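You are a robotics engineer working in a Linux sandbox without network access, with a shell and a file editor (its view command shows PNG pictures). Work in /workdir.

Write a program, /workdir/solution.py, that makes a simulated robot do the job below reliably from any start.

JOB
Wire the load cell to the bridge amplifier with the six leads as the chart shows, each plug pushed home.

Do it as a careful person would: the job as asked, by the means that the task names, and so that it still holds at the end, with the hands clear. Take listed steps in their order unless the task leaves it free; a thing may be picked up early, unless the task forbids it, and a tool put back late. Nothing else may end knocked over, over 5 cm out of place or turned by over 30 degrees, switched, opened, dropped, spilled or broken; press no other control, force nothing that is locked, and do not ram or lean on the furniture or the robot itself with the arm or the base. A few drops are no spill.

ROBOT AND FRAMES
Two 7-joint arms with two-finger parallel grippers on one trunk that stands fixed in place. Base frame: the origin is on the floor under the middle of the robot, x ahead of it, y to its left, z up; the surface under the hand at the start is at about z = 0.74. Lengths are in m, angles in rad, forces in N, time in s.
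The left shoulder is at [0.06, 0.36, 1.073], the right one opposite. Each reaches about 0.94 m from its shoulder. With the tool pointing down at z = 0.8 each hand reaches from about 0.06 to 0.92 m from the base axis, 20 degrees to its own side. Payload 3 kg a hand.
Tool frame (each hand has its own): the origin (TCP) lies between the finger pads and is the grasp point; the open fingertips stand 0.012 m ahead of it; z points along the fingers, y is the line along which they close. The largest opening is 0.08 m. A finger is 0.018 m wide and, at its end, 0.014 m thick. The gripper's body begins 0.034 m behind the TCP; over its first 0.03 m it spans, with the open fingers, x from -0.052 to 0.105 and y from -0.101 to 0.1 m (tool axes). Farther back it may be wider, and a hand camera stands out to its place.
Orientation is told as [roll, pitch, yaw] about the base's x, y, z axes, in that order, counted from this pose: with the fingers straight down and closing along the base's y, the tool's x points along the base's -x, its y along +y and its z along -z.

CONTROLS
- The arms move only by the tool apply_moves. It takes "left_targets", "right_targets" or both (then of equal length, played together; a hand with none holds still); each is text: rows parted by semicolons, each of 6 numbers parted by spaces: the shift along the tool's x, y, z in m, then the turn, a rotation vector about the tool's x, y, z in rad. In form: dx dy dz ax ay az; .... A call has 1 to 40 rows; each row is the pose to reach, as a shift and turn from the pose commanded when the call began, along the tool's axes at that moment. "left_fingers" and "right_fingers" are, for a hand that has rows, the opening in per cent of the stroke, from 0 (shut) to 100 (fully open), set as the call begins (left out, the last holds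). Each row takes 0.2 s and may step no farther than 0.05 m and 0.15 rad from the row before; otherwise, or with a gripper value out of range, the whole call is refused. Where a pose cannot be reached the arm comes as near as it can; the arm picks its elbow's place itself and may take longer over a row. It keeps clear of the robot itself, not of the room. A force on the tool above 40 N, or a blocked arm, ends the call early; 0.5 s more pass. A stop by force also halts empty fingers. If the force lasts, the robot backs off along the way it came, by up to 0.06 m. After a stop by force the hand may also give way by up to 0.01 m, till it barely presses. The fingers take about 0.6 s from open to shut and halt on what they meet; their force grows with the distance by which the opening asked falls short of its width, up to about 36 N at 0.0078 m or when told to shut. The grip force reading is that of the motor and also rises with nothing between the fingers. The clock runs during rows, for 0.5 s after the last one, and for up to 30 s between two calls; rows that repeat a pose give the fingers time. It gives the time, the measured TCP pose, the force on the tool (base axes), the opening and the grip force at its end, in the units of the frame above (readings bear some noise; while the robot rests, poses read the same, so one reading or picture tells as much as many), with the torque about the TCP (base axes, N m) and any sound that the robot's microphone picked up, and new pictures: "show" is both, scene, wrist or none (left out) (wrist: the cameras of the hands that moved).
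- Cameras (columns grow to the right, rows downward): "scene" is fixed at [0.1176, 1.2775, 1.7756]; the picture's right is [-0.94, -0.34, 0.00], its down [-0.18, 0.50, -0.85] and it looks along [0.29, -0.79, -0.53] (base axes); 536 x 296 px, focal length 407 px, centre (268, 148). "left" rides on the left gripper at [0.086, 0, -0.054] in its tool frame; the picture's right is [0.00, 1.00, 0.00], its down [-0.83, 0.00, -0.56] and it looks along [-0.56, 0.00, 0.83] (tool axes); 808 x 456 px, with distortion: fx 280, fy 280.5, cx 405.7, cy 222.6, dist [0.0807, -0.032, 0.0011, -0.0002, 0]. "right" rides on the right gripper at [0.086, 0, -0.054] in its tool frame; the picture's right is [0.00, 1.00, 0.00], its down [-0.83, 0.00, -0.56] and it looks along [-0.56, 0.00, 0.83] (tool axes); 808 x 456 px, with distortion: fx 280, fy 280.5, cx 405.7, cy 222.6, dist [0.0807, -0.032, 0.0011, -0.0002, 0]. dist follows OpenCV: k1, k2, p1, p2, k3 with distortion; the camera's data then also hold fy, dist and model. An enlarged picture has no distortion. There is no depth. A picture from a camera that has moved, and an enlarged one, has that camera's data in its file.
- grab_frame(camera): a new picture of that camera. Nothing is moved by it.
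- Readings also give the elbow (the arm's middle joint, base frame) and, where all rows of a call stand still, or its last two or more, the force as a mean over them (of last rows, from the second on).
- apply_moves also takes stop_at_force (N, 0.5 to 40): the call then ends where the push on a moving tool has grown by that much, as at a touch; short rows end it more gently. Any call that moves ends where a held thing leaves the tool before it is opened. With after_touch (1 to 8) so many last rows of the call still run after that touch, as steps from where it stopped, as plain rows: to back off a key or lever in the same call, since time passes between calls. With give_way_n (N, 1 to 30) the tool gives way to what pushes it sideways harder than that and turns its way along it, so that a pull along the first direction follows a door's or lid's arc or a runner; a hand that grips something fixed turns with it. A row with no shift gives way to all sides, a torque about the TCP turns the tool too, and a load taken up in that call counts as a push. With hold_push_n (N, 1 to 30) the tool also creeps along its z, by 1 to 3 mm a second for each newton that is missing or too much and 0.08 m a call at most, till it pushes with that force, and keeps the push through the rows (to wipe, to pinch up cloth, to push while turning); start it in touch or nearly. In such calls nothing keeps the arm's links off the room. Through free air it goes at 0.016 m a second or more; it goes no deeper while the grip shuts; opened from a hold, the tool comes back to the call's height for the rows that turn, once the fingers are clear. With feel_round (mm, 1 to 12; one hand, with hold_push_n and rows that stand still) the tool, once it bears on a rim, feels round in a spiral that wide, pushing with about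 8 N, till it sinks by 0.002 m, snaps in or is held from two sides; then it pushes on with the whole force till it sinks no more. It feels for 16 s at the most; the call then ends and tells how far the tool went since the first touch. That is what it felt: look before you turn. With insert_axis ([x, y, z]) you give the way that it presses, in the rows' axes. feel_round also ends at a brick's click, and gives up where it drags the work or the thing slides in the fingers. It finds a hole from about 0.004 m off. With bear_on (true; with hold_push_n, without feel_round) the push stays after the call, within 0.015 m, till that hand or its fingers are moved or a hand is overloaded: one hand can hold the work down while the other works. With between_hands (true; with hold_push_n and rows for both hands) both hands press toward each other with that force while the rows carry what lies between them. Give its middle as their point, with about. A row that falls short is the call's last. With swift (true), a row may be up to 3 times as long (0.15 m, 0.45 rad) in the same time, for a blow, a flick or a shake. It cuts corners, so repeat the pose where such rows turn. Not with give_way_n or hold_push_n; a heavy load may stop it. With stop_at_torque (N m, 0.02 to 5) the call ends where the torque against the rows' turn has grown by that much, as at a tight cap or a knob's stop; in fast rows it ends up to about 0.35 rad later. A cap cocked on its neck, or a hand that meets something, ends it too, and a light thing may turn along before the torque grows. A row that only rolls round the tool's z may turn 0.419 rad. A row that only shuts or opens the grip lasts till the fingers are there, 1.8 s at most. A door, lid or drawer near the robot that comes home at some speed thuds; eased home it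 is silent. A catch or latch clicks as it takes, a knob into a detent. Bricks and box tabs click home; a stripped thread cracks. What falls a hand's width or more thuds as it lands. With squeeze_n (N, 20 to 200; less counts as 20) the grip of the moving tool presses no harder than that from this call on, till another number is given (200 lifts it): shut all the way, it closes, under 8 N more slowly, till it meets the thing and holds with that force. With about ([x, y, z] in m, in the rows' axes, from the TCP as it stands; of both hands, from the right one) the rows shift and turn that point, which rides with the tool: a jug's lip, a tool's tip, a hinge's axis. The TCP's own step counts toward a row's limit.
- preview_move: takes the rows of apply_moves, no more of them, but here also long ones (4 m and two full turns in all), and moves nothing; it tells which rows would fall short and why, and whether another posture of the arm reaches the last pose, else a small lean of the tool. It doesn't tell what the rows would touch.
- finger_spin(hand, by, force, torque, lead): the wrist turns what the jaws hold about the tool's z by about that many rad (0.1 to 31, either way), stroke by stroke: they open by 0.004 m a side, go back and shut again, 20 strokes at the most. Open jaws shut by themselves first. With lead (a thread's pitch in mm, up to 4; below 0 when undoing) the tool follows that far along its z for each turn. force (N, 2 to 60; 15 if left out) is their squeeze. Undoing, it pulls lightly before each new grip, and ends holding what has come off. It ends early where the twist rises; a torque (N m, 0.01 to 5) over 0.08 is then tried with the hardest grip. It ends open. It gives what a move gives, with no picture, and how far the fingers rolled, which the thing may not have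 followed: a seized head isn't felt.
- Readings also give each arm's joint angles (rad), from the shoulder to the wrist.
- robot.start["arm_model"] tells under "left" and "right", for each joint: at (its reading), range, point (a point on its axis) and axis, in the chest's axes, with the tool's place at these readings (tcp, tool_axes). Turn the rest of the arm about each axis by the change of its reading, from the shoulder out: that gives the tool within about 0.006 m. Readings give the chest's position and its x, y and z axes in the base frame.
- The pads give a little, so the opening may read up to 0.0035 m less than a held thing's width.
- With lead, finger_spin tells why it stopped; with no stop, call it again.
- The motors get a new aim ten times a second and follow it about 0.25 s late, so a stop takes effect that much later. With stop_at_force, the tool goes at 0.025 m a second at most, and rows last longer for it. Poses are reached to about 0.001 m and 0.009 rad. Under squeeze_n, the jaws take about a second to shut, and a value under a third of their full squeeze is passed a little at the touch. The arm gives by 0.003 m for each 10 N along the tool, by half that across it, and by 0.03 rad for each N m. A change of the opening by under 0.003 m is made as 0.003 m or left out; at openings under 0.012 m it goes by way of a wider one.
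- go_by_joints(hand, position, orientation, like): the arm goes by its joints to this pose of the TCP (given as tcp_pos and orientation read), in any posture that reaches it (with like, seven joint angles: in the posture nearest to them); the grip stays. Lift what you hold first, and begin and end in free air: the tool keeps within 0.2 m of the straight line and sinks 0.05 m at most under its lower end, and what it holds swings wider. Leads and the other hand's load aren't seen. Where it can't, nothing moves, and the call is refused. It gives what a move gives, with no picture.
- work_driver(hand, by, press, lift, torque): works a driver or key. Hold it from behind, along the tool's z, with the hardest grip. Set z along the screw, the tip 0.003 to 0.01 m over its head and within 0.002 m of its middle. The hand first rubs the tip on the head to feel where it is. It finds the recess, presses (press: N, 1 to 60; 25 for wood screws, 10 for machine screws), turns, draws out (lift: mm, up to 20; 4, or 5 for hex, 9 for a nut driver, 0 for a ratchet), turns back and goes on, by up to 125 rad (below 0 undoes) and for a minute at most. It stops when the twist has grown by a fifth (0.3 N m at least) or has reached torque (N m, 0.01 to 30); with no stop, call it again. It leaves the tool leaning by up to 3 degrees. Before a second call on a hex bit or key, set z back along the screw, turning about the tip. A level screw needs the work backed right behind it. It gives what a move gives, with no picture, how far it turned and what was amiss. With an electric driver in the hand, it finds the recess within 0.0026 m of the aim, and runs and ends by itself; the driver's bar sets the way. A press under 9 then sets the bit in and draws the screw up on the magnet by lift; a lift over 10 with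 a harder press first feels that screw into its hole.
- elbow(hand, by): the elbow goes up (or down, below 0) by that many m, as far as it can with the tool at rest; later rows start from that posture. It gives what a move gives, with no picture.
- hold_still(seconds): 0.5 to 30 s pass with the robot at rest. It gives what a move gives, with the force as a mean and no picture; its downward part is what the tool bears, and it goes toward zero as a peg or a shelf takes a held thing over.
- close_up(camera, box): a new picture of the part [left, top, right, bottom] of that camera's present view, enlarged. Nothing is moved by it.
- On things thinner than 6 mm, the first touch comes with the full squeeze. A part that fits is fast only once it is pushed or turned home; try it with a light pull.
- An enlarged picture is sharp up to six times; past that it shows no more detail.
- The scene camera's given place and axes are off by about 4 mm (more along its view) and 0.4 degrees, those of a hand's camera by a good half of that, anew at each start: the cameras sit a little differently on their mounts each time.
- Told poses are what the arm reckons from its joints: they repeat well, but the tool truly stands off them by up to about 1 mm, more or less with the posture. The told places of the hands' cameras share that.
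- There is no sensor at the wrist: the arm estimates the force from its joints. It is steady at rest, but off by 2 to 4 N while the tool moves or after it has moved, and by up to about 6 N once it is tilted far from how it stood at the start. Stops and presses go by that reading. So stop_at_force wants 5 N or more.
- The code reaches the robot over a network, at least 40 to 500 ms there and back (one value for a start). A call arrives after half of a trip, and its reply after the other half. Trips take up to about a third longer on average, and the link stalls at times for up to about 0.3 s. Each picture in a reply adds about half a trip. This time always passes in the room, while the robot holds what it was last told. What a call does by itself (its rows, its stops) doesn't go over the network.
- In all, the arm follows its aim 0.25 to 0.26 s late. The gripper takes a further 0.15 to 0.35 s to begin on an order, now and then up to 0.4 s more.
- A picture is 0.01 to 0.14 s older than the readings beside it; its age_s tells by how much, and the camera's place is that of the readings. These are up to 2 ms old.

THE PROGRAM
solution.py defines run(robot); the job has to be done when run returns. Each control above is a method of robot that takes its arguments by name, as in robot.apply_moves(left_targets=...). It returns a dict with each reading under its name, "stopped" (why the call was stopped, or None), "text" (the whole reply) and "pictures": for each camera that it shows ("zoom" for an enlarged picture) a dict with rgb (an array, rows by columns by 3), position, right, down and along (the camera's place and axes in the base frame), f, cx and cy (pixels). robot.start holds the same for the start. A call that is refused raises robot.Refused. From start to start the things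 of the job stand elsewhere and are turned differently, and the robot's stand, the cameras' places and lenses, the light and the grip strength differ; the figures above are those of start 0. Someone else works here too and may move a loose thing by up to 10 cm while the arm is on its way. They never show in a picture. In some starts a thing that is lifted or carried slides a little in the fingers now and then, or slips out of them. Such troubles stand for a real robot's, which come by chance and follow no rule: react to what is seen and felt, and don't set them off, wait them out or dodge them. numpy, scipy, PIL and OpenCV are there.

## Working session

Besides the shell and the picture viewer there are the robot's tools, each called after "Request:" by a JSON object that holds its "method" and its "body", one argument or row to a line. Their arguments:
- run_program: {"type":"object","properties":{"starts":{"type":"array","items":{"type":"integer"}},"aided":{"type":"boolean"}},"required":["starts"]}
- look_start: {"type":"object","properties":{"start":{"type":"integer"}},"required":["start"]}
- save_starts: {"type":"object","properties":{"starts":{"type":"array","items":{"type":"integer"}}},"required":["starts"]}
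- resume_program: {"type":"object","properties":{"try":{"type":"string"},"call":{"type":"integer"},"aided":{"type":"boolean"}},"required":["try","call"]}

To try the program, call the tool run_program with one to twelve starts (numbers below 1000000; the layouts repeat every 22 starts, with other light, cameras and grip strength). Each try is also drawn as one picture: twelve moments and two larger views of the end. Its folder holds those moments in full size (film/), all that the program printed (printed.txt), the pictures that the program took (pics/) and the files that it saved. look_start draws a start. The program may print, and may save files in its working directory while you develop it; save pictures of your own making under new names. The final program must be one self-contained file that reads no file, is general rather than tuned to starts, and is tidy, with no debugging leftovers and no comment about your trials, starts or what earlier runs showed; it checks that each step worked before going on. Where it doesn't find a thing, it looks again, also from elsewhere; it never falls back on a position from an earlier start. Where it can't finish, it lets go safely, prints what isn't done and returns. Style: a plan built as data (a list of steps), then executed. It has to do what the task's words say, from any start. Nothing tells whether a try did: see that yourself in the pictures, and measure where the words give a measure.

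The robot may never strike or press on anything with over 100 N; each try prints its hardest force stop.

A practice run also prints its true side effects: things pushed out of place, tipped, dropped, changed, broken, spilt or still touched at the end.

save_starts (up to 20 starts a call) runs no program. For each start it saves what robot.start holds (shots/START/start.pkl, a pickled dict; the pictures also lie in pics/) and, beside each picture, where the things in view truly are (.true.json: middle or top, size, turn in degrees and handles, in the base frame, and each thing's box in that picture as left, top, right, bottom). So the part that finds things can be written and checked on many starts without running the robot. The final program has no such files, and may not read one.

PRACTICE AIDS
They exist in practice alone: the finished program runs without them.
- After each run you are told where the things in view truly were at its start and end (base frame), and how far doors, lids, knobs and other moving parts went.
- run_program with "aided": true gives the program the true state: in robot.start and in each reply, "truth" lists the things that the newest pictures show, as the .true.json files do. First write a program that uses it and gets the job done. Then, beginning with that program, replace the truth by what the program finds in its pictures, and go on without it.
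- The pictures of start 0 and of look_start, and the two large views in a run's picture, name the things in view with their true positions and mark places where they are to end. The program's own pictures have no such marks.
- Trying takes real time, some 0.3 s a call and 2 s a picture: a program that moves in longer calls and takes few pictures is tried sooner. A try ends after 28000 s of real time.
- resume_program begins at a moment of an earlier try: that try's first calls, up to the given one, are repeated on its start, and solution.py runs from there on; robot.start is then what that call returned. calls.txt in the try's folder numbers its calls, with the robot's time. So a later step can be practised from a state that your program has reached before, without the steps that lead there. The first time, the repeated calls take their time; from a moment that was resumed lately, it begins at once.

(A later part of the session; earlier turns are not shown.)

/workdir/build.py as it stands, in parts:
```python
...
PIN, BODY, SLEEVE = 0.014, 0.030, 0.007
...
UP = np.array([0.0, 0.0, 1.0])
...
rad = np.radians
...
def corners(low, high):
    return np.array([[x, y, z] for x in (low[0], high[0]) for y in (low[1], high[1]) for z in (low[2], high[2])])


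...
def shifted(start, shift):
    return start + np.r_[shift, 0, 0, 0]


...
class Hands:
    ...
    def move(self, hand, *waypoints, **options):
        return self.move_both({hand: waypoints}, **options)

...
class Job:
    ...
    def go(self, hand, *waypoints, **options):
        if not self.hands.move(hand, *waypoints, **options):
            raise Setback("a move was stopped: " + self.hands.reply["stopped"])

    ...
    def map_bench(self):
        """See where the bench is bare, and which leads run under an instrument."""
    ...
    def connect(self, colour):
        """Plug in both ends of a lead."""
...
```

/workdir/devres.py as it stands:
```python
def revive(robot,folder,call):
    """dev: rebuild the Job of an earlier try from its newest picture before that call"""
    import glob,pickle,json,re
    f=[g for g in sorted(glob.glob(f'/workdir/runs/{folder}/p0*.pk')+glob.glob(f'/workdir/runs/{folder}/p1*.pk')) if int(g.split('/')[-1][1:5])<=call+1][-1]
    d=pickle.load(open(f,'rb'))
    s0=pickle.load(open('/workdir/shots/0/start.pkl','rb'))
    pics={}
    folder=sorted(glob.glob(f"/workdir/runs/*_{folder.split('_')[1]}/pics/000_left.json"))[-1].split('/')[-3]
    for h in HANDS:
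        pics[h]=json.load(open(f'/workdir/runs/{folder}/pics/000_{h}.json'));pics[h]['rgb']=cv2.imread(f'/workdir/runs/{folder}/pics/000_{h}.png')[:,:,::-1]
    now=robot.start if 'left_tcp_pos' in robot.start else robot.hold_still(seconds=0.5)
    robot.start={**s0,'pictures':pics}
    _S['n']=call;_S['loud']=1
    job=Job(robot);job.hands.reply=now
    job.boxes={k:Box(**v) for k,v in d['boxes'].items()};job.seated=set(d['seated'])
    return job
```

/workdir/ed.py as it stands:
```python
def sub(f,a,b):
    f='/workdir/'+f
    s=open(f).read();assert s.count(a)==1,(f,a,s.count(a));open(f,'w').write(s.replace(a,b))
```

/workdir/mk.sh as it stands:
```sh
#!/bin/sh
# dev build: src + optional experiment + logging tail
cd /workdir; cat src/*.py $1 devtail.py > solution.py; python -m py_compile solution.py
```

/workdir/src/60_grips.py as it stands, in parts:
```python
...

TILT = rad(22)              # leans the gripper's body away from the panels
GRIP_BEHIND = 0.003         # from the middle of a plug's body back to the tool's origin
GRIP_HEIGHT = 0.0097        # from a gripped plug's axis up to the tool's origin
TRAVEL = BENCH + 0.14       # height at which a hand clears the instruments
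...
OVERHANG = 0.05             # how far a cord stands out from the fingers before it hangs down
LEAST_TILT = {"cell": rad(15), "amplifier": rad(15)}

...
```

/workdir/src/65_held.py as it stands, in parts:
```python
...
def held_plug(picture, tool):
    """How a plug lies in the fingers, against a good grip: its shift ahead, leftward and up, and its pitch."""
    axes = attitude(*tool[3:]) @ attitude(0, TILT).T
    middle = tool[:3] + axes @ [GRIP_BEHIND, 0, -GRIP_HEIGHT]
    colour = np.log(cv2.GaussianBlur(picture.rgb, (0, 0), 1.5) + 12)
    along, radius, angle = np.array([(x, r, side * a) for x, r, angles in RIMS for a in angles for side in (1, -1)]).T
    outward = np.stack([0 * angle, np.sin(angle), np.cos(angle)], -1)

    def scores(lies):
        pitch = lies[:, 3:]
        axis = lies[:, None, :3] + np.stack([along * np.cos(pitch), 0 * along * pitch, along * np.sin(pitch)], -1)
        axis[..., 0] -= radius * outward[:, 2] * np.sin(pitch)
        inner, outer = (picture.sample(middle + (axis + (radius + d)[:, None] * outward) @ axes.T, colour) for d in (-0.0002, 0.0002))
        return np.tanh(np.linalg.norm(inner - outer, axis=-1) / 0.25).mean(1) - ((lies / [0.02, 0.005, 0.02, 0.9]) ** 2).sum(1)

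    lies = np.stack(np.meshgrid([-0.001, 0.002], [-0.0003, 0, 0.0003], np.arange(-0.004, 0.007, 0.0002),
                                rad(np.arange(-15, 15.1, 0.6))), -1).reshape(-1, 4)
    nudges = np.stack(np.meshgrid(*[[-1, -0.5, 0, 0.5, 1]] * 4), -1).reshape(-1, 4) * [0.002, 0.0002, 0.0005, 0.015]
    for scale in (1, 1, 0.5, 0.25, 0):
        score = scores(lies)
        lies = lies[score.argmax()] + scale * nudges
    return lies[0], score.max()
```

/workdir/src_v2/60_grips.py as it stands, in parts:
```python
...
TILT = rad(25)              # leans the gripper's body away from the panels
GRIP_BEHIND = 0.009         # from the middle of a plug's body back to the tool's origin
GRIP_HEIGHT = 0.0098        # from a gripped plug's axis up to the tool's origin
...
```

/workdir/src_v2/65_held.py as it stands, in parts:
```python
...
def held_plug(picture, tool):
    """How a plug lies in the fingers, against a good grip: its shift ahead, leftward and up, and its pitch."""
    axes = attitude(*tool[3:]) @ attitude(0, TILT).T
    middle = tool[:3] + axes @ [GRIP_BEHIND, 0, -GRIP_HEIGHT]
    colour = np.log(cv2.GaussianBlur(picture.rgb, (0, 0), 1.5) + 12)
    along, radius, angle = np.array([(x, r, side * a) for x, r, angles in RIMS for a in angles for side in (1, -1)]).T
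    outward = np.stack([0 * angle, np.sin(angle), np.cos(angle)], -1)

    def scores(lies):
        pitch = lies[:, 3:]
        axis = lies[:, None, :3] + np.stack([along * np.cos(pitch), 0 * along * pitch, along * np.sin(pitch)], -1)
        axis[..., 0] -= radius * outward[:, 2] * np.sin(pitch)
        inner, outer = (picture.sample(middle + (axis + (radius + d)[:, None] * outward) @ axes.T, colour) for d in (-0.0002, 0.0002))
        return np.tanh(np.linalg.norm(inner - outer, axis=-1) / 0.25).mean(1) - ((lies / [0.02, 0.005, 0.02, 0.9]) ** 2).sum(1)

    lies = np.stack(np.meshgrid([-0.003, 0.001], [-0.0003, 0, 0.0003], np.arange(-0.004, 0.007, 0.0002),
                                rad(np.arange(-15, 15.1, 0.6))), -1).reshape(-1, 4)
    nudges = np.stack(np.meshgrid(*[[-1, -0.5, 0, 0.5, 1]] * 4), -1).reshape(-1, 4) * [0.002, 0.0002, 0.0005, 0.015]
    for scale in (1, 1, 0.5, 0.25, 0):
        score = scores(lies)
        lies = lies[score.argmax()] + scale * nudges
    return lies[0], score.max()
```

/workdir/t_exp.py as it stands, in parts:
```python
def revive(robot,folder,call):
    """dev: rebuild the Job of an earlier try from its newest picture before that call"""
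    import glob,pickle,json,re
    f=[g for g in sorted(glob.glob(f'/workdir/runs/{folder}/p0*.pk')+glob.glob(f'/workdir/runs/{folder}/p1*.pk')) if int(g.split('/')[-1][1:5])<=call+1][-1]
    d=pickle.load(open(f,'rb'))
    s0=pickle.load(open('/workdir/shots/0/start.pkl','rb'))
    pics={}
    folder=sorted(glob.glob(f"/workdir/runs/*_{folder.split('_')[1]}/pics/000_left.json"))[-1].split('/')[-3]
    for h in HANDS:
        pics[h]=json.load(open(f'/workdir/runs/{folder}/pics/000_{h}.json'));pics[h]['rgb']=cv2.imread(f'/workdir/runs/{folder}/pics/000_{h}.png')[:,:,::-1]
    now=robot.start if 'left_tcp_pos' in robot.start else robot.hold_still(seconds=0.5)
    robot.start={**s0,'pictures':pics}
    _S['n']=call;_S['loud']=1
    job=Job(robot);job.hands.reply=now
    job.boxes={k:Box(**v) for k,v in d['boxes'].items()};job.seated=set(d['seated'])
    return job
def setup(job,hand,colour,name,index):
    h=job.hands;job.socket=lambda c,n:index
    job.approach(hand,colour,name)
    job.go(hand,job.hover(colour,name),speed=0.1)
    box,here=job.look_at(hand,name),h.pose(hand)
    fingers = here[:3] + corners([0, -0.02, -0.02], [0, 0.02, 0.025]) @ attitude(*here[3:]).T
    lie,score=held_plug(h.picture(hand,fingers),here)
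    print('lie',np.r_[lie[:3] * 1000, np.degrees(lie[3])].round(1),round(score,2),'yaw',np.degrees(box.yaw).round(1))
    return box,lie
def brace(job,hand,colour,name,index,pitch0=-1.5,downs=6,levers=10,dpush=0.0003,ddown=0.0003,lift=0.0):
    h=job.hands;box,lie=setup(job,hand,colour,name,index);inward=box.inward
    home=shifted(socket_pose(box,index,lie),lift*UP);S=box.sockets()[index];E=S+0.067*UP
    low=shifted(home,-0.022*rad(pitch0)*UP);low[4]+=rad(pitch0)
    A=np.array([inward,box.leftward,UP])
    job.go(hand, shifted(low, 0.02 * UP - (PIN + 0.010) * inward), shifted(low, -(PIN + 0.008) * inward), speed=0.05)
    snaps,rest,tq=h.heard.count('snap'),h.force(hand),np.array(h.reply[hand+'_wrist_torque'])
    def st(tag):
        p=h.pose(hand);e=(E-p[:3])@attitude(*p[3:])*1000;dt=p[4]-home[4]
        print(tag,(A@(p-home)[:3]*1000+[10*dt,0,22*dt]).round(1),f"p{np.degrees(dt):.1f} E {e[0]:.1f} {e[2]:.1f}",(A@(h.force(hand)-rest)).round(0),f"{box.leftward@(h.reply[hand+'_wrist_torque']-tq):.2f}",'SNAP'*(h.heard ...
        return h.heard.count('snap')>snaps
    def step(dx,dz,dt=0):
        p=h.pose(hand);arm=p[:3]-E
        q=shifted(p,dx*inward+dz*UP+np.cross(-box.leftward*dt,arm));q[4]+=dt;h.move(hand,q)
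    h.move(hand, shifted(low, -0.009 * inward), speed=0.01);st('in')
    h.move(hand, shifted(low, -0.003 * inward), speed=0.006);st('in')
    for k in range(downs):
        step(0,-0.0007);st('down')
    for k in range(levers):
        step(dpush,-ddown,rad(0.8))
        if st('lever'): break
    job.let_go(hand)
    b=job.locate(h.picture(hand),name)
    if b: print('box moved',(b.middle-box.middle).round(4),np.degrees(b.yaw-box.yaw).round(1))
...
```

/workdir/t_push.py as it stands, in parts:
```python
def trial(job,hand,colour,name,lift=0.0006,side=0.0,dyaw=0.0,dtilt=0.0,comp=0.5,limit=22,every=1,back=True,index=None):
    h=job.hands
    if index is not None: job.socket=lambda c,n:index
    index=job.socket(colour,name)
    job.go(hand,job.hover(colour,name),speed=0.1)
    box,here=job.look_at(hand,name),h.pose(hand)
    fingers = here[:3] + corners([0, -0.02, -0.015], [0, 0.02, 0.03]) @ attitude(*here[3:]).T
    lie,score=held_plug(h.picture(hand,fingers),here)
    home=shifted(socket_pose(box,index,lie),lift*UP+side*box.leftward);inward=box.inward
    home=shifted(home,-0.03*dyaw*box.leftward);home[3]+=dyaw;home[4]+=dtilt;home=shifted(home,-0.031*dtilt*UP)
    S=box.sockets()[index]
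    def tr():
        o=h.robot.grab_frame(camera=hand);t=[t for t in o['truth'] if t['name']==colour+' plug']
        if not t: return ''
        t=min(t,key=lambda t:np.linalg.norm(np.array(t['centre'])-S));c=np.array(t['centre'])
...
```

Request:
{"method": "resume_program", "body": {
  "try": "033_start6",
  "call": 36
}}

```text
start 6: the program crashed; ended at 45 s after 0 calls; force stops 0; side effects: lc green lead a is still touched; picture: runs/034_start6/film.png
truly, at the start (base frame, m): red lead middle [0.71, 0.203, 0.742]; red plug middle [0.701, 0.315, 0.746], turned 145.0 degrees; red plug middle [0.742, 0.338, 0.746], turned -153.0 degrees; blue lead middle [0.689, -0.255, 0.742]; blue plug middle [0.651, -0.118, 0.746], turned 25.0 degrees; blue plug middle [0.697, -0.114, 0.746], turned -177.0 degrees; green lead middle [0.736, -0.047, 0.742]; green plug middle [0.667, 0.077, 0.746], turned -164.0 degrees; green plug middle [0.71, 0.093, 0.746], turned 169.0 degrees; white lead middle [0.754, -0.485, 0.742]; white plug middle [0.737, -0.344, 0.746], turned 174.0 degrees; white plug middle [0.783, -0.346, 0.746], turned 172.0 degrees; yellow lead middle [0.555, 0.28, 0.742]; yellow plug middle [0.593, 0.417, 0.746], turned 143.0 degrees; yellow plug middle [0.635, 0.397, 0.746], turned -19.0 degrees; black lead middle [0.54, -0.056, 0.742]
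truly, at the end (base frame, m): red lead middle [0.71, 0.203, 0.742]; red plug middle [0.701, 0.315, 0.746], turned 145.0 degrees; red plug middle [0.742, 0.338, 0.746], turned -154.0 degrees; blue lead middle [0.689, -0.255, 0.742]; blue plug middle [0.651, -0.118, 0.746], turned 25.0 degrees; blue plug middle [0.697, -0.114, 0.746], turned -178.0 degrees; green lead middle [0.646, 0.079, 0.756]; green plug middle [0.749, 0.023, 0.819], turned 90.0 degrees; green plug middle [0.631, -0.07, 0.746], turned -4.0 degrees; white lead middle [0.754, -0.485, 0.742]; white plug middle [0.737, -0.344, 0.746], turned 174.0 degrees; white plug middle [0.783, -0.346, 0.746], turned 172.0 degrees; yellow lead middle [0.555, 0.28, 0.742]; yellow plug middle [0.593, 0.417, 0.746], turned 143.0 degrees; yellow plug middle [0.635, 0.397, 0.746], turned -19.0 degrees; black lead middle [0.54, -0.056, 0.742]
Traceback (most recent call last):
  File "solution.py", line 1300, in run
    try: _run(_Proxy(robot))
         ~~~~^^^^^^^^^^^^^^^
  File "solution.py", line 1261, in run
    job=revive(robot,'033_start6',36)
  File "solution.py", line 1220, in revive
    pics[h]=json.load(open(f'/workdir/runs/{folder}/pics/000_{h}.json'));pics[h]['rgb']=cv2.imread(f'/workdir/runs/{folder}/pics/000_{h}.png')[:,:,::-1]
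                      ~~~~^^^^^^^^^^^^^^^^^^^^^^^^^^^^^^^^^^^^^^^^^^^^^
FileNotFoundError: [Errno 2] No such file or directory: '/workdir/runs/033_start6/pics/000_left.json'
```

```bash
cd /workdir && python - <<'E'
from ed import sub
sub('devres.py',"    pics={}\n","    pics={}\n    folder=sorted(glob.glob(f\"/workdir/runs/*_{folder.split('_')[1]}/pics/000_left.json\"))[-1].split('/')[-3]\n")
E
ls runs/*_start6/pics/000_left.json; cat devres.py t_brace.py > t_exp.py; cat >> t_exp.py <<'E'
def run(robot):
    job=revive(robot,'033_start6',36)
    brace(job,'right','green','amplifier',5)
E
./mk.sh t_exp.py
```

```text
runs/009_start6/pics/000_left.json
runs/029_start6/pics/000_left.json
```

Request:
{"method": "resume_program", "body": {
  "try": "033_start6",
  "call": 36
}}

```text
start 6: the program ran to its end; ended at 72 s after 27 calls; force stops 0; side effects: lc amp is still touched; picture: runs/035_start6/film.png
truly, at the start (base frame, m): red lead middle [0.71, 0.203, 0.742]; red plug middle [0.701, 0.315, 0.746], turned 145.0 degrees; red plug middle [0.742, 0.338, 0.746], turned -153.0 degrees; blue lead middle [0.689, -0.255, 0.742]; blue plug middle [0.651, -0.118, 0.746], turned 25.0 degrees; blue plug middle [0.697, -0.114, 0.746], turned -177.0 degrees; green lead middle [0.736, -0.047, 0.742]; green plug middle [0.667, 0.077, 0.746], turned -164.0 degrees; green plug middle [0.71, 0.093, 0.746], turned 169.0 degrees; white lead middle [0.754, -0.485, 0.742]; white plug middle [0.737, -0.344, 0.746], turned 174.0 degrees; white plug middle [0.783, -0.346, 0.746], turned 172.0 degrees; yellow lead middle [0.555, 0.28, 0.742]; yellow plug middle [0.593, 0.417, 0.746], turned 143.0 degrees; yellow plug middle [0.635, 0.397, 0.746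], turned -19.0 degrees; black lead middle [0.54, -0.056, 0.742]
truly, at the end (base frame, m): red lead middle [0.71, 0.203, 0.742]; red plug middle [0.701, 0.315, 0.746], turned 145.0 degrees; red plug middle [0.742, 0.338, 0.746], turned -154.0 degrees; blue lead middle [0.689, -0.255, 0.742]; blue plug middle [0.651, -0.118, 0.746], turned 25.0 degrees; blue plug middle [0.697, -0.114, 0.746], turned 159.0 degrees; green lead middle [0.731, -0.118, 0.749]; green plug middle [0.792, -0.237, 0.781], turned 9.0 degrees; green plug middle [0.604, -0.084, 0.746], turned -51.0 degrees; white lead middle [0.754, -0.485, 0.742]; white plug middle [0.737, -0.344, 0.746], turned 174.0 degrees; white plug middle [0.783, -0.346, 0.746], turned 172.0 degrees; yellow lead middle [0.555, 0.28, 0.742]; yellow plug middle [0.593, 0.417, 0.746], turned 143.0 degrees; yellow plug middle [0.635, 0.397, 0.746], turned -19.0 degrees; black lead middle [0.54, -0.056, 0.742]
[41] lie [ 1.2  0.1 -1.8 -0.6] 0.63 yaw 0.9
[43] in [-9.5 -0.1  0.1] p-1.4 E -46.5 -40.9 [-1. -0. -0.] -0.12 
[44] in [-4.4  0.1 -1.1] p-1.5 E -42.1 -44.0 [-6. -1. -2.] 0.08 
[45] down [-4.4  0.1 -1.1] p-1.5 E -42.1 -44.0 [-6. -1. -2.] 0.09 
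[46] down [-3.9  0.  -1.1] p-1.5 E -41.6 -44.1 [-6. -1. -1.] 0.12 
[47] down [-3.4  0.1 -1.4] p-1.4 E -41.4 -44.5 [-6. -1.  1.] 0.04 
[48] down [-3.4  0.1 -1.4] p-1.4 E -41.4 -44.5 [-6. -1.  1.] 0.04 
[49] down [-2.9  0.1 -1.5] p-1.2 E -41.2 -44.7 [-6. -1.  2.] -0.04 
[50] down [-2.9  0.1 -1.6] p-1.1 E -41.3 -44.7 [-5. -1.  3.] -0.07 
[51] lever [-1.9  0.2 -1.6] p-0.8 E -40.7 -45.0 [-5. -0.  4.] -0.04 
[52] lever [-1.1  0.4 -1.6] p0.4 E -41.2 -44.8 [-7. -0.  5.] -0.12 
[53] lever [-0.8  0.4 -1.7] p1.1 E -41.8 -44.7 [-10.  -0.   6.] -0.14 
[54] lever [-0.4  0.2 -2.2] p1.5 E -42.0 -45.2 [-14.  -0.   6.] -0.11 
[55] lever [-0.3  0.2 -2.1] p2.1 E -42.6 -44.8 [-17.  -3.   8.] 0.16 
[56] lever [-0.3  0.2 -2. ] p2.7 E -43.2 -44.4 [-21.  -2.   9.] 0.17 
[57] lever [-0.1  0.2 -1.8] p3.5 E -43.8 -44.0 [-24.  -3.  11.] 0.10 
[58] lever [ 0.9  0.3 -1.7] p4.4 E -43.9 -43.9 [-29.  -4.  12.] 0.33 
[59] lever [ 2.1  0.2 -1.9] p5.1 E -43.7 -44.2 [-28.  -3.  12.] 0.25 
[60] lever [ 4.5  0.1 -2.5] p6.3 E -43.2 -45.3 [-22.  -2.   9.] 0.06 
[63] box moved [ 0.0023 -0.0004  0.0019] 0.6
```

```bash
cd /workdir
python - <<'E'
from ed import sub
sub('src/60_grips.py','TILT = rad(22) ','TILT = rad(18) ')
sub('src/60_grips.py','GRIP_BEHIND = 0.003','GRIP_BEHIND = 0.009')
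sub('src/60_grips.py','GRIP_HEIGHT = 0.0097','GRIP_HEIGHT = 0.0094')
sub('src/60_grips.py','{"cell": rad(15), "amplifier": rad(15)}','{"cell": rad(10), "amplifier": rad(10)}')
sub('src/65_held.py','[-0.001, 0.002]','[-0.003, 0.001]')
sub('t_brace.py','corners([0, -0.02, -0.02], [0, 0.02, 0.025])','corners([0, -0.02, -0.015], [0, 0.02, 0.03])')
sub('t_brace.py','-0.022*rad(pitch0)','-0.029*rad(pitch0)')
sub('t_brace.py','[10*dt,0,22*dt]','[10*dt,0,29*dt]')
sub('t_brace.py','''    job.go(hand, shifted(low, 0.02 * UP - (PIN + 0.010) * inward), shifted(low, -(PIN + 0.008) * inward), speed=0.05)''','''    job.go(hand, shifted(home, 0.02 * UP - (PIN + 0.010) * inward), shifted(home, 0.0005*UP-(PIN + 0.006) * inward), speed=0.05)''')
sub('t_brace.py','''    h.move(hand, shifted(low, -0.009 * inward), speed=0.01);st('in')
''','''    h.move(hand, shifted(home, 0.0005*UP-0.009 * inward), speed=0.01);st('in')
    h.move(hand, shifted(low, -0.008 * inward), speed=0.003);st('in')
''')
E
cat devres.py t_brace.py > t_exp.py; cat >> t_exp.py <<'E'
def run(robot):
    job=revive(robot,'029_start6',12)
    job.map_bench()
    def ins(hand,colour,name):
        brace(job,hand,colour,'amplifier',5,pitch0=-2.5,downs=6)
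        raise SystemExit
    job.insert=ins
    try: job.connect('green')
    except SystemExit: pass
E
./mk.sh t_exp.py
```

```text
(no output)
```

Request:
{"method": "resume_program", "body": {
  "try": "029_start6",
  "call": 12
}}

```text
start 6: the program ran to its end; ended at 69 s after 47 calls; force stops 0; side effects: lc amp is still touched; picture: runs/036_start6/film.png
truly, at the start (base frame, m): red lead middle [0.71, 0.203, 0.742]; red plug middle [0.701, 0.315, 0.746], turned 145.0 degrees; red plug middle [0.742, 0.338, 0.746], turned -153.0 degrees; blue lead middle [0.689, -0.255, 0.742]; blue plug middle [0.651, -0.118, 0.746], turned 25.0 degrees; blue plug middle [0.697, -0.114, 0.746], turned -177.0 degrees; green lead middle [0.736, -0.047, 0.742]; green plug middle [0.667, 0.077, 0.746], turned -164.0 degrees; green plug middle [0.71, 0.093, 0.746], turned 169.0 degrees; white lead middle [0.754, -0.485, 0.742]; white plug middle [0.737, -0.344, 0.746], turned 174.0 degrees; white plug middle [0.783, -0.346, 0.746], turned 172.0 degrees; yellow lead middle [0.555, 0.28, 0.742]; yellow plug middle [0.593, 0.417, 0.746], turned 143.0 degrees; yellow plug middle [0.635, 0.397, 0.746], turned -19.0 degrees; black lead middle [0.54, -0.056, 0.742]
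truly, at the end (base frame, m): red lead middle [0.71, 0.203, 0.742]; red plug middle [0.701, 0.315, 0.746], turned 145.0 degrees; red plug middle [0.742, 0.338, 0.746], turned -154.0 degrees; blue lead middle [0.689, -0.258, 0.742]; blue plug middle [0.643, -0.126, 0.746], turned 118.0 degrees; blue plug middle [0.697, -0.114, 0.746], turned 178.0 degrees; green lead middle [0.655, -0.147, 0.747]; green plug middle [0.797, -0.238, 0.779], turned -28.0 degrees; green plug middle [0.586, -0.263, 0.746], turned 8.0 degrees; white lead middle [0.754, -0.485, 0.742]; white plug middle [0.737, -0.344, 0.746], turned 174.0 degrees; white plug middle [0.783, -0.346, 0.746], turned 172.0 degrees; yellow lead middle [0.555, 0.28, 0.742]; yellow plug middle [0.593, 0.417, 0.746], turned 143.0 degrees; yellow plug middle [0.635, 0.397, 0.746], turned -19.0 degrees; black lead middle [0.54, -0.056, 0.742]
[36] lie [ 1.8  0.2 -0.  -0.9] 0.72 yaw 0.9
[38] in [-9.4  0.3 -0.7] p-0.3 E -52.0 -44.0 [-1.  2. -2.] 0.00 
[39] in [-9.1  0.2 -0.1] p-2.2 E -49.5 -44.4 [-1.  3. -3.] 0.07 
[40] in [-4.4  0.4  0.7] p-2.4 E -44.5 -45.1 [-7.  2. -1.] -0.16 
[41] down [-4.2  0.3  0.7] p-2.3 E -44.5 -45.0 [-7.  3. -0.] -0.12 
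[42] down [-4.1  0.3  0.7] p-2.2 E -44.4 -45.1 [-8.  3.  1.] -0.20 
[43] down [-3.9  0.3  0.7] p-2.1 E -44.3 -45.0 [-7.  3.  1.] -0.14 
[44] down [-3.7  0.3  0.6] p-1.9 E -44.4 -45.1 [-8.  2.  3.] -0.21 
[45] down [-3.3  0.3  0.6] p-1.7 E -44.3 -45.2 [-12.   3.   5.] -0.45 
[46] down [-3.1  0.3  0.7] p-1.6 E -44.2 -45.1 [-10.   3.   4.] -0.45 
[47] lever [-2.6  0.3  0.7] p-1.0 E -44.3 -45.1 [-10.   1.   5.] -0.21 
[48] lever [-2.   0.2  0.8] p-0.5 E -44.3 -45.0 [-13.   1.   6.] -0.40 
[49] lever [-1.3 -0.   0.9] p0.3 E -44.5 -44.8 [-14.   2.   8.] -0.18 
[50] lever [-0.4  0.1  0.3] p1.1 E -44.7 -45.4 [-17.   2.   9.] -0.47 
[51] lever [0.9 0.1 0.4] p2.2 E -44.7 -45.4 [-15.   2.  10.] -0.32 
[52] lever [ 1.9 -0.1  0.1] p2.9 E -44.6 -45.8 [-19.   0.  11.] -0.92 
[53] lever [ 2.5 -0.3  0.2] p3.1 E -44.4 -45.9 [-17.   1.  10.] 0.07 
[54] lever [ 3.1 -0.4  0.1] p3.7 E -44.5 -46.0 [-20.   2.  12.] 0.08 
[55] lever [ 3.9 -0.4  0.5] p4.6 E -44.6 -45.5 [-20.   0.  11.] 0.02 
[56] lever [ 4.8 -0.6  0.7] p5.6 E -44.9 -45.3 [-21.   1.  12.] 0.07 
[59] box moved [ 0.0021 -0.0011  0.0002] 1.0
```

```bash
cd /workdir && ls && wc -l src/*.py
```

```text
__pycache__
build.py
dev.py
devres.py
devtail.py
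ed.py
firsts.py
kin.py
lib0.py
mk.sh
mont.py
ov.py
ov2.py
pics
pushes.py
runs
sheet.py
shots
solution.py
src
src_v1
src_v2
start0
sv
t_brace.py
t_exp.py
t_free.py
t_pull.py
t_push.py
util.py
view
   52 src/10_head.py
   98 src/20_picture.py
  142 src/30_box.py
  168 src/40_leads.py
  131 src/50_hands.py
  215 src/60_grips.py
   31 src/65_held.py
  374 src/70_job.py
 1211 total
```

```bash
cd /workdir && cat src/10_head.py src/50_hands.py
```

```text
"""Wire the load cell to the bridge amplifier with the six leads of the hook-up chart."""

from dataclasses import dataclass, field

import cv2
import numpy as np
from scipy import ndimage
from scipy.optimize import least_squares
from scipy.sparse.csgraph import shortest_path
from scipy.spatial.transform import Rotation

# The hook-up chart (load cell socket, lead, amplifier socket) and the panels' labels from left to right.
CHART = [("1", "red", "EXC+"), ("2", "blue", "SEN+"), ("3", "green", "SIG+"),
         ("4", "white", "SIG-"), ("5", "yellow", "SEN-"), ("6", "black", "EXC-")]
LABELS = {"cell": ["1", "2", "3", "4", "5", "6"],
          "amplifier": ["EXC+", "EXC-", "SEN+", "SEN-", "SIG+", "SIG-"]}
COLOURS = [colour for _, colour, _ in CHART]

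# Sizes of the things, in m.
BENCH = 0.74
BOX_WIDTH, BOX_DEPTH = 0.236, 0.10
BOX_HEIGHT = {"cell": 0.083, "amplifier": 0.107}
SOCKET_PITCH, SOCKET_HEIGHT, SOCKET_RADIUS = 0.037, 0.040, 0.0093
PIN, BODY, SLEEVE = 0.014, 0.030, 0.007
PLUG_RADIUS, CORD_LENGTH = 0.006, 0.45

HANDS = ("left", "right")
UP = np.array([0.0, 0.0, 1.0])
FINGERS_DOWN = np.diag([-1.0, 1.0, -1.0])
CAMERA_MOUNT = np.array([0.0857, 0.0, -0.0547])
CAMERA_AXES = np.array([[0.0, 1.0, 0.0], [-0.8268, 0.0, -0.5624], [-0.5624, 0.0, 0.8268]])
STROKE = 0.08
rad = np.radians


def unit(v):
    return np.asarray(v, float) / np.linalg.norm(v)


def heading(yaw):
    return np.array([np.cos(yaw), np.sin(yaw), 0.0])


def wrap(angle):
    return (angle + np.pi) % (2 * np.pi) - np.pi


def attitude(yaw, tilt=0.0, roll=0.0):
    """Tool axes with the camera trailing the heading `yaw` and the fingers swung ahead by `tilt`."""
    return Rotation.from_euler("yxz", [-tilt, roll, yaw]).as_matrix() @ FINGERS_DOWN


# ---------------------------------------------------------------- the robot

SIDE = {"left": 1, "right": -1}
OTHER = {"left": "right", "right": "left"}


class Setback(Exception):
    """A step did not work out, and may be tried again."""


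def pose(place, yaw=0.0, tilt=0.0, roll=0.0):
    return np.array([*place, yaw, tilt, roll], float)


def shifted(start, shift):
    return start + np.r_[shift, 0, 0, 0]


def camera_pose(place, yaw, tilt):
    """The tool's pose that brings its camera to a place."""
    return pose(place - attitude(yaw, tilt) @ CAMERA_MOUNT, yaw, tilt)


class Hands:
    """Moves and pictures. A pose is x, y, z, yaw, tilt and roll; the yaw counts the wrist's whole turn."""

    def __init__(self, robot):
        self.robot, self.reply, self.heard = robot, robot.start, ""
        chest = np.array(robot.start["chest position"])
        self.shoulder = {hand: chest + robot.start["arm_model"][hand]["point"][0] for hand in HANDS}
        self.mount = {hand: mount_error(robot.start["pictures"][hand], self.opening(hand)) for hand in HANDS}

    def opening(self, hand):
        return self.reply[hand + "_grip_width"]

    def holds(self, hand):
        return 0.001 < self.opening(hand) < 0.014

    def twisted(self, hand):
        return abs(self.reply[hand + "_joint angles"][2]) > 1.2

    def force(self, hand):
        return np.array(self.reply[hand + "_wrist_force"])

    def bearing(self, hand, place):
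        return np.arctan2(*(place[:2] - self.shoulder[hand][:2])[::-1])

    def pose(self, hand):
        place = np.array(self.reply[hand + "_tcp_pos"])
        tilt, roll, yaw = Rotation.from_euler("xyz", self.reply[hand + "_orientation"]).as_euler("yxz")
        wrist = self.bearing(hand, place) + SIDE[hand] * self.reply[hand + "_joint angles"][6]
        return pose(place, wrist + wrap(yaw - wrist), -tilt, roll)

    def unwound(self, hand, target):
        """The same pose with its yaw counted from the middle of the wrist's range."""
        middle = self.bearing(hand, target) - SIDE[hand] * rad(45)
        return pose(target[:3], middle + wrap(target[3] - middle), *target[4:])

    def slack(self, hand, target):
        """How far the arm is from being stretched out at this pose."""
        axis = attitude(*target[3:])[:, 2]
        arm = target[:3] - 0.207 * axis - self.shoulder[hand]
        return 0.7194 - np.hypot(np.linalg.norm(np.cross(arm, axis)) - 0.088, arm @ axis)

    @staticmethod
    def rows(start, poses):
        axes = attitude(*start[3:])
        steps = [np.r_[(p[:3] - start[:3]) @ axes, Rotation.from_matrix(axes.T @ attitude(*p[3:])).as_rotvec()] for p in poses]
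        return "; ".join(" ".join(f"{value:.5f}" for value in step) for step in steps)

    @staticmethod
    def path(start, waypoints, speed):
        poses = []
        for first, last in zip([start, *waypoints], waypoints):
            count = max(np.linalg.norm(last[:3] - first[:3]) / (0.2 * speed), np.linalg.norm(last[3:] - first[3:]) / 0.13, 1)
            poses.extend(np.linspace(first, last, int(np.ceil(count)) + 1)[1:])
        return poses

    def call(self, control, **arguments):
        self.reply = getattr(self.robot, control)(**arguments)
        self.heard += "".join(line for line in self.reply["text"].splitlines() if line.startswith("heard"))

    def move_both(self, routes, speed=0.22, opening=None, **options):
        """Take each hand through its waypoints; tells whether nothing stopped them."""
        starts = {hand: self.pose(hand) for hand in routes}
        paths = {hand: self.path(starts[hand], route or [starts[hand]], speed) for hand, route in routes.items()}
        count = max(map(len, paths.values()))
        for first in range(0, count, 40):
            for hand, path in paths.items():
                poses = (path + [path[-1]] * (count - len(path)))[first:first + 40]
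                options[hand + "_targets"] = self.rows(starts[hand], poses)
                starts[hand] = poses[-1]
                if opening is not None:
                    options[hand + "_fingers"] = 100 * opening / STROKE
            self.call("apply_moves", **options)
            if self.reply["stopped"]:
                return False
        return True

    def move(self, hand, *waypoints, **options):
        return self.move_both({hand: waypoints}, **options)

    def untwist(self, hand, place):
        """Go to a place, fingers down, in the posture that the arm began in."""
        self.call("go_by_joints", hand=hand, position=place.tolist(), orientation=[0, 0, 0],
                  like=self.robot.start[hand + "_joint angles"])

    def picture(self, hand, around=None):
        """A picture by this hand's camera, enlarged to the points `around` if there are any."""
        if around is None:
            data = self.robot.grab_frame(camera=hand)["pictures"][hand]
        else:
            data = self.robot.close_up(camera=hand, box=self.frame(hand, around))["pictures"]["zoom"]
        place, axes = self.pose(hand)[:3], attitude(*self.pose(hand)[3:])
        picture = Picture({**data, "position": place + axes @ CAMERA_MOUNT}, self.mount[hand], axes)
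        for side in (1, -1):
            finger = np.r_[corners([-0.01, -0.001, -0.006], [0.01, 0.016, 0.012]), corners([-0.012, 0, -0.04], [0.012, 0.028, -0.02])]
            picture.hide(place + (finger + [0, self.opening(hand) / 2, 0]) * [1, side, 1] @ axes.T)
        return picture

    def frame(self, hand, points):
        """The box round these points in the present view of a hand's camera."""
        place, axes = self.pose(hand)[:3], attitude(*self.pose(hand)[3:])
        right, down, along = CAMERA_AXES @ axes.T
        view = Picture({**self.robot.start["pictures"][hand], "position": place + axes @ CAMERA_MOUNT,
                        "right": right, "down": down, "along": along})
        pixels = view.pixels(points)
        pixels = pixels[pixels[:, 0] > -9e3].clip(0, view.size - 1)
        return [int(value) for value in (*pixels.min(0), *pixels.max(0))]
```

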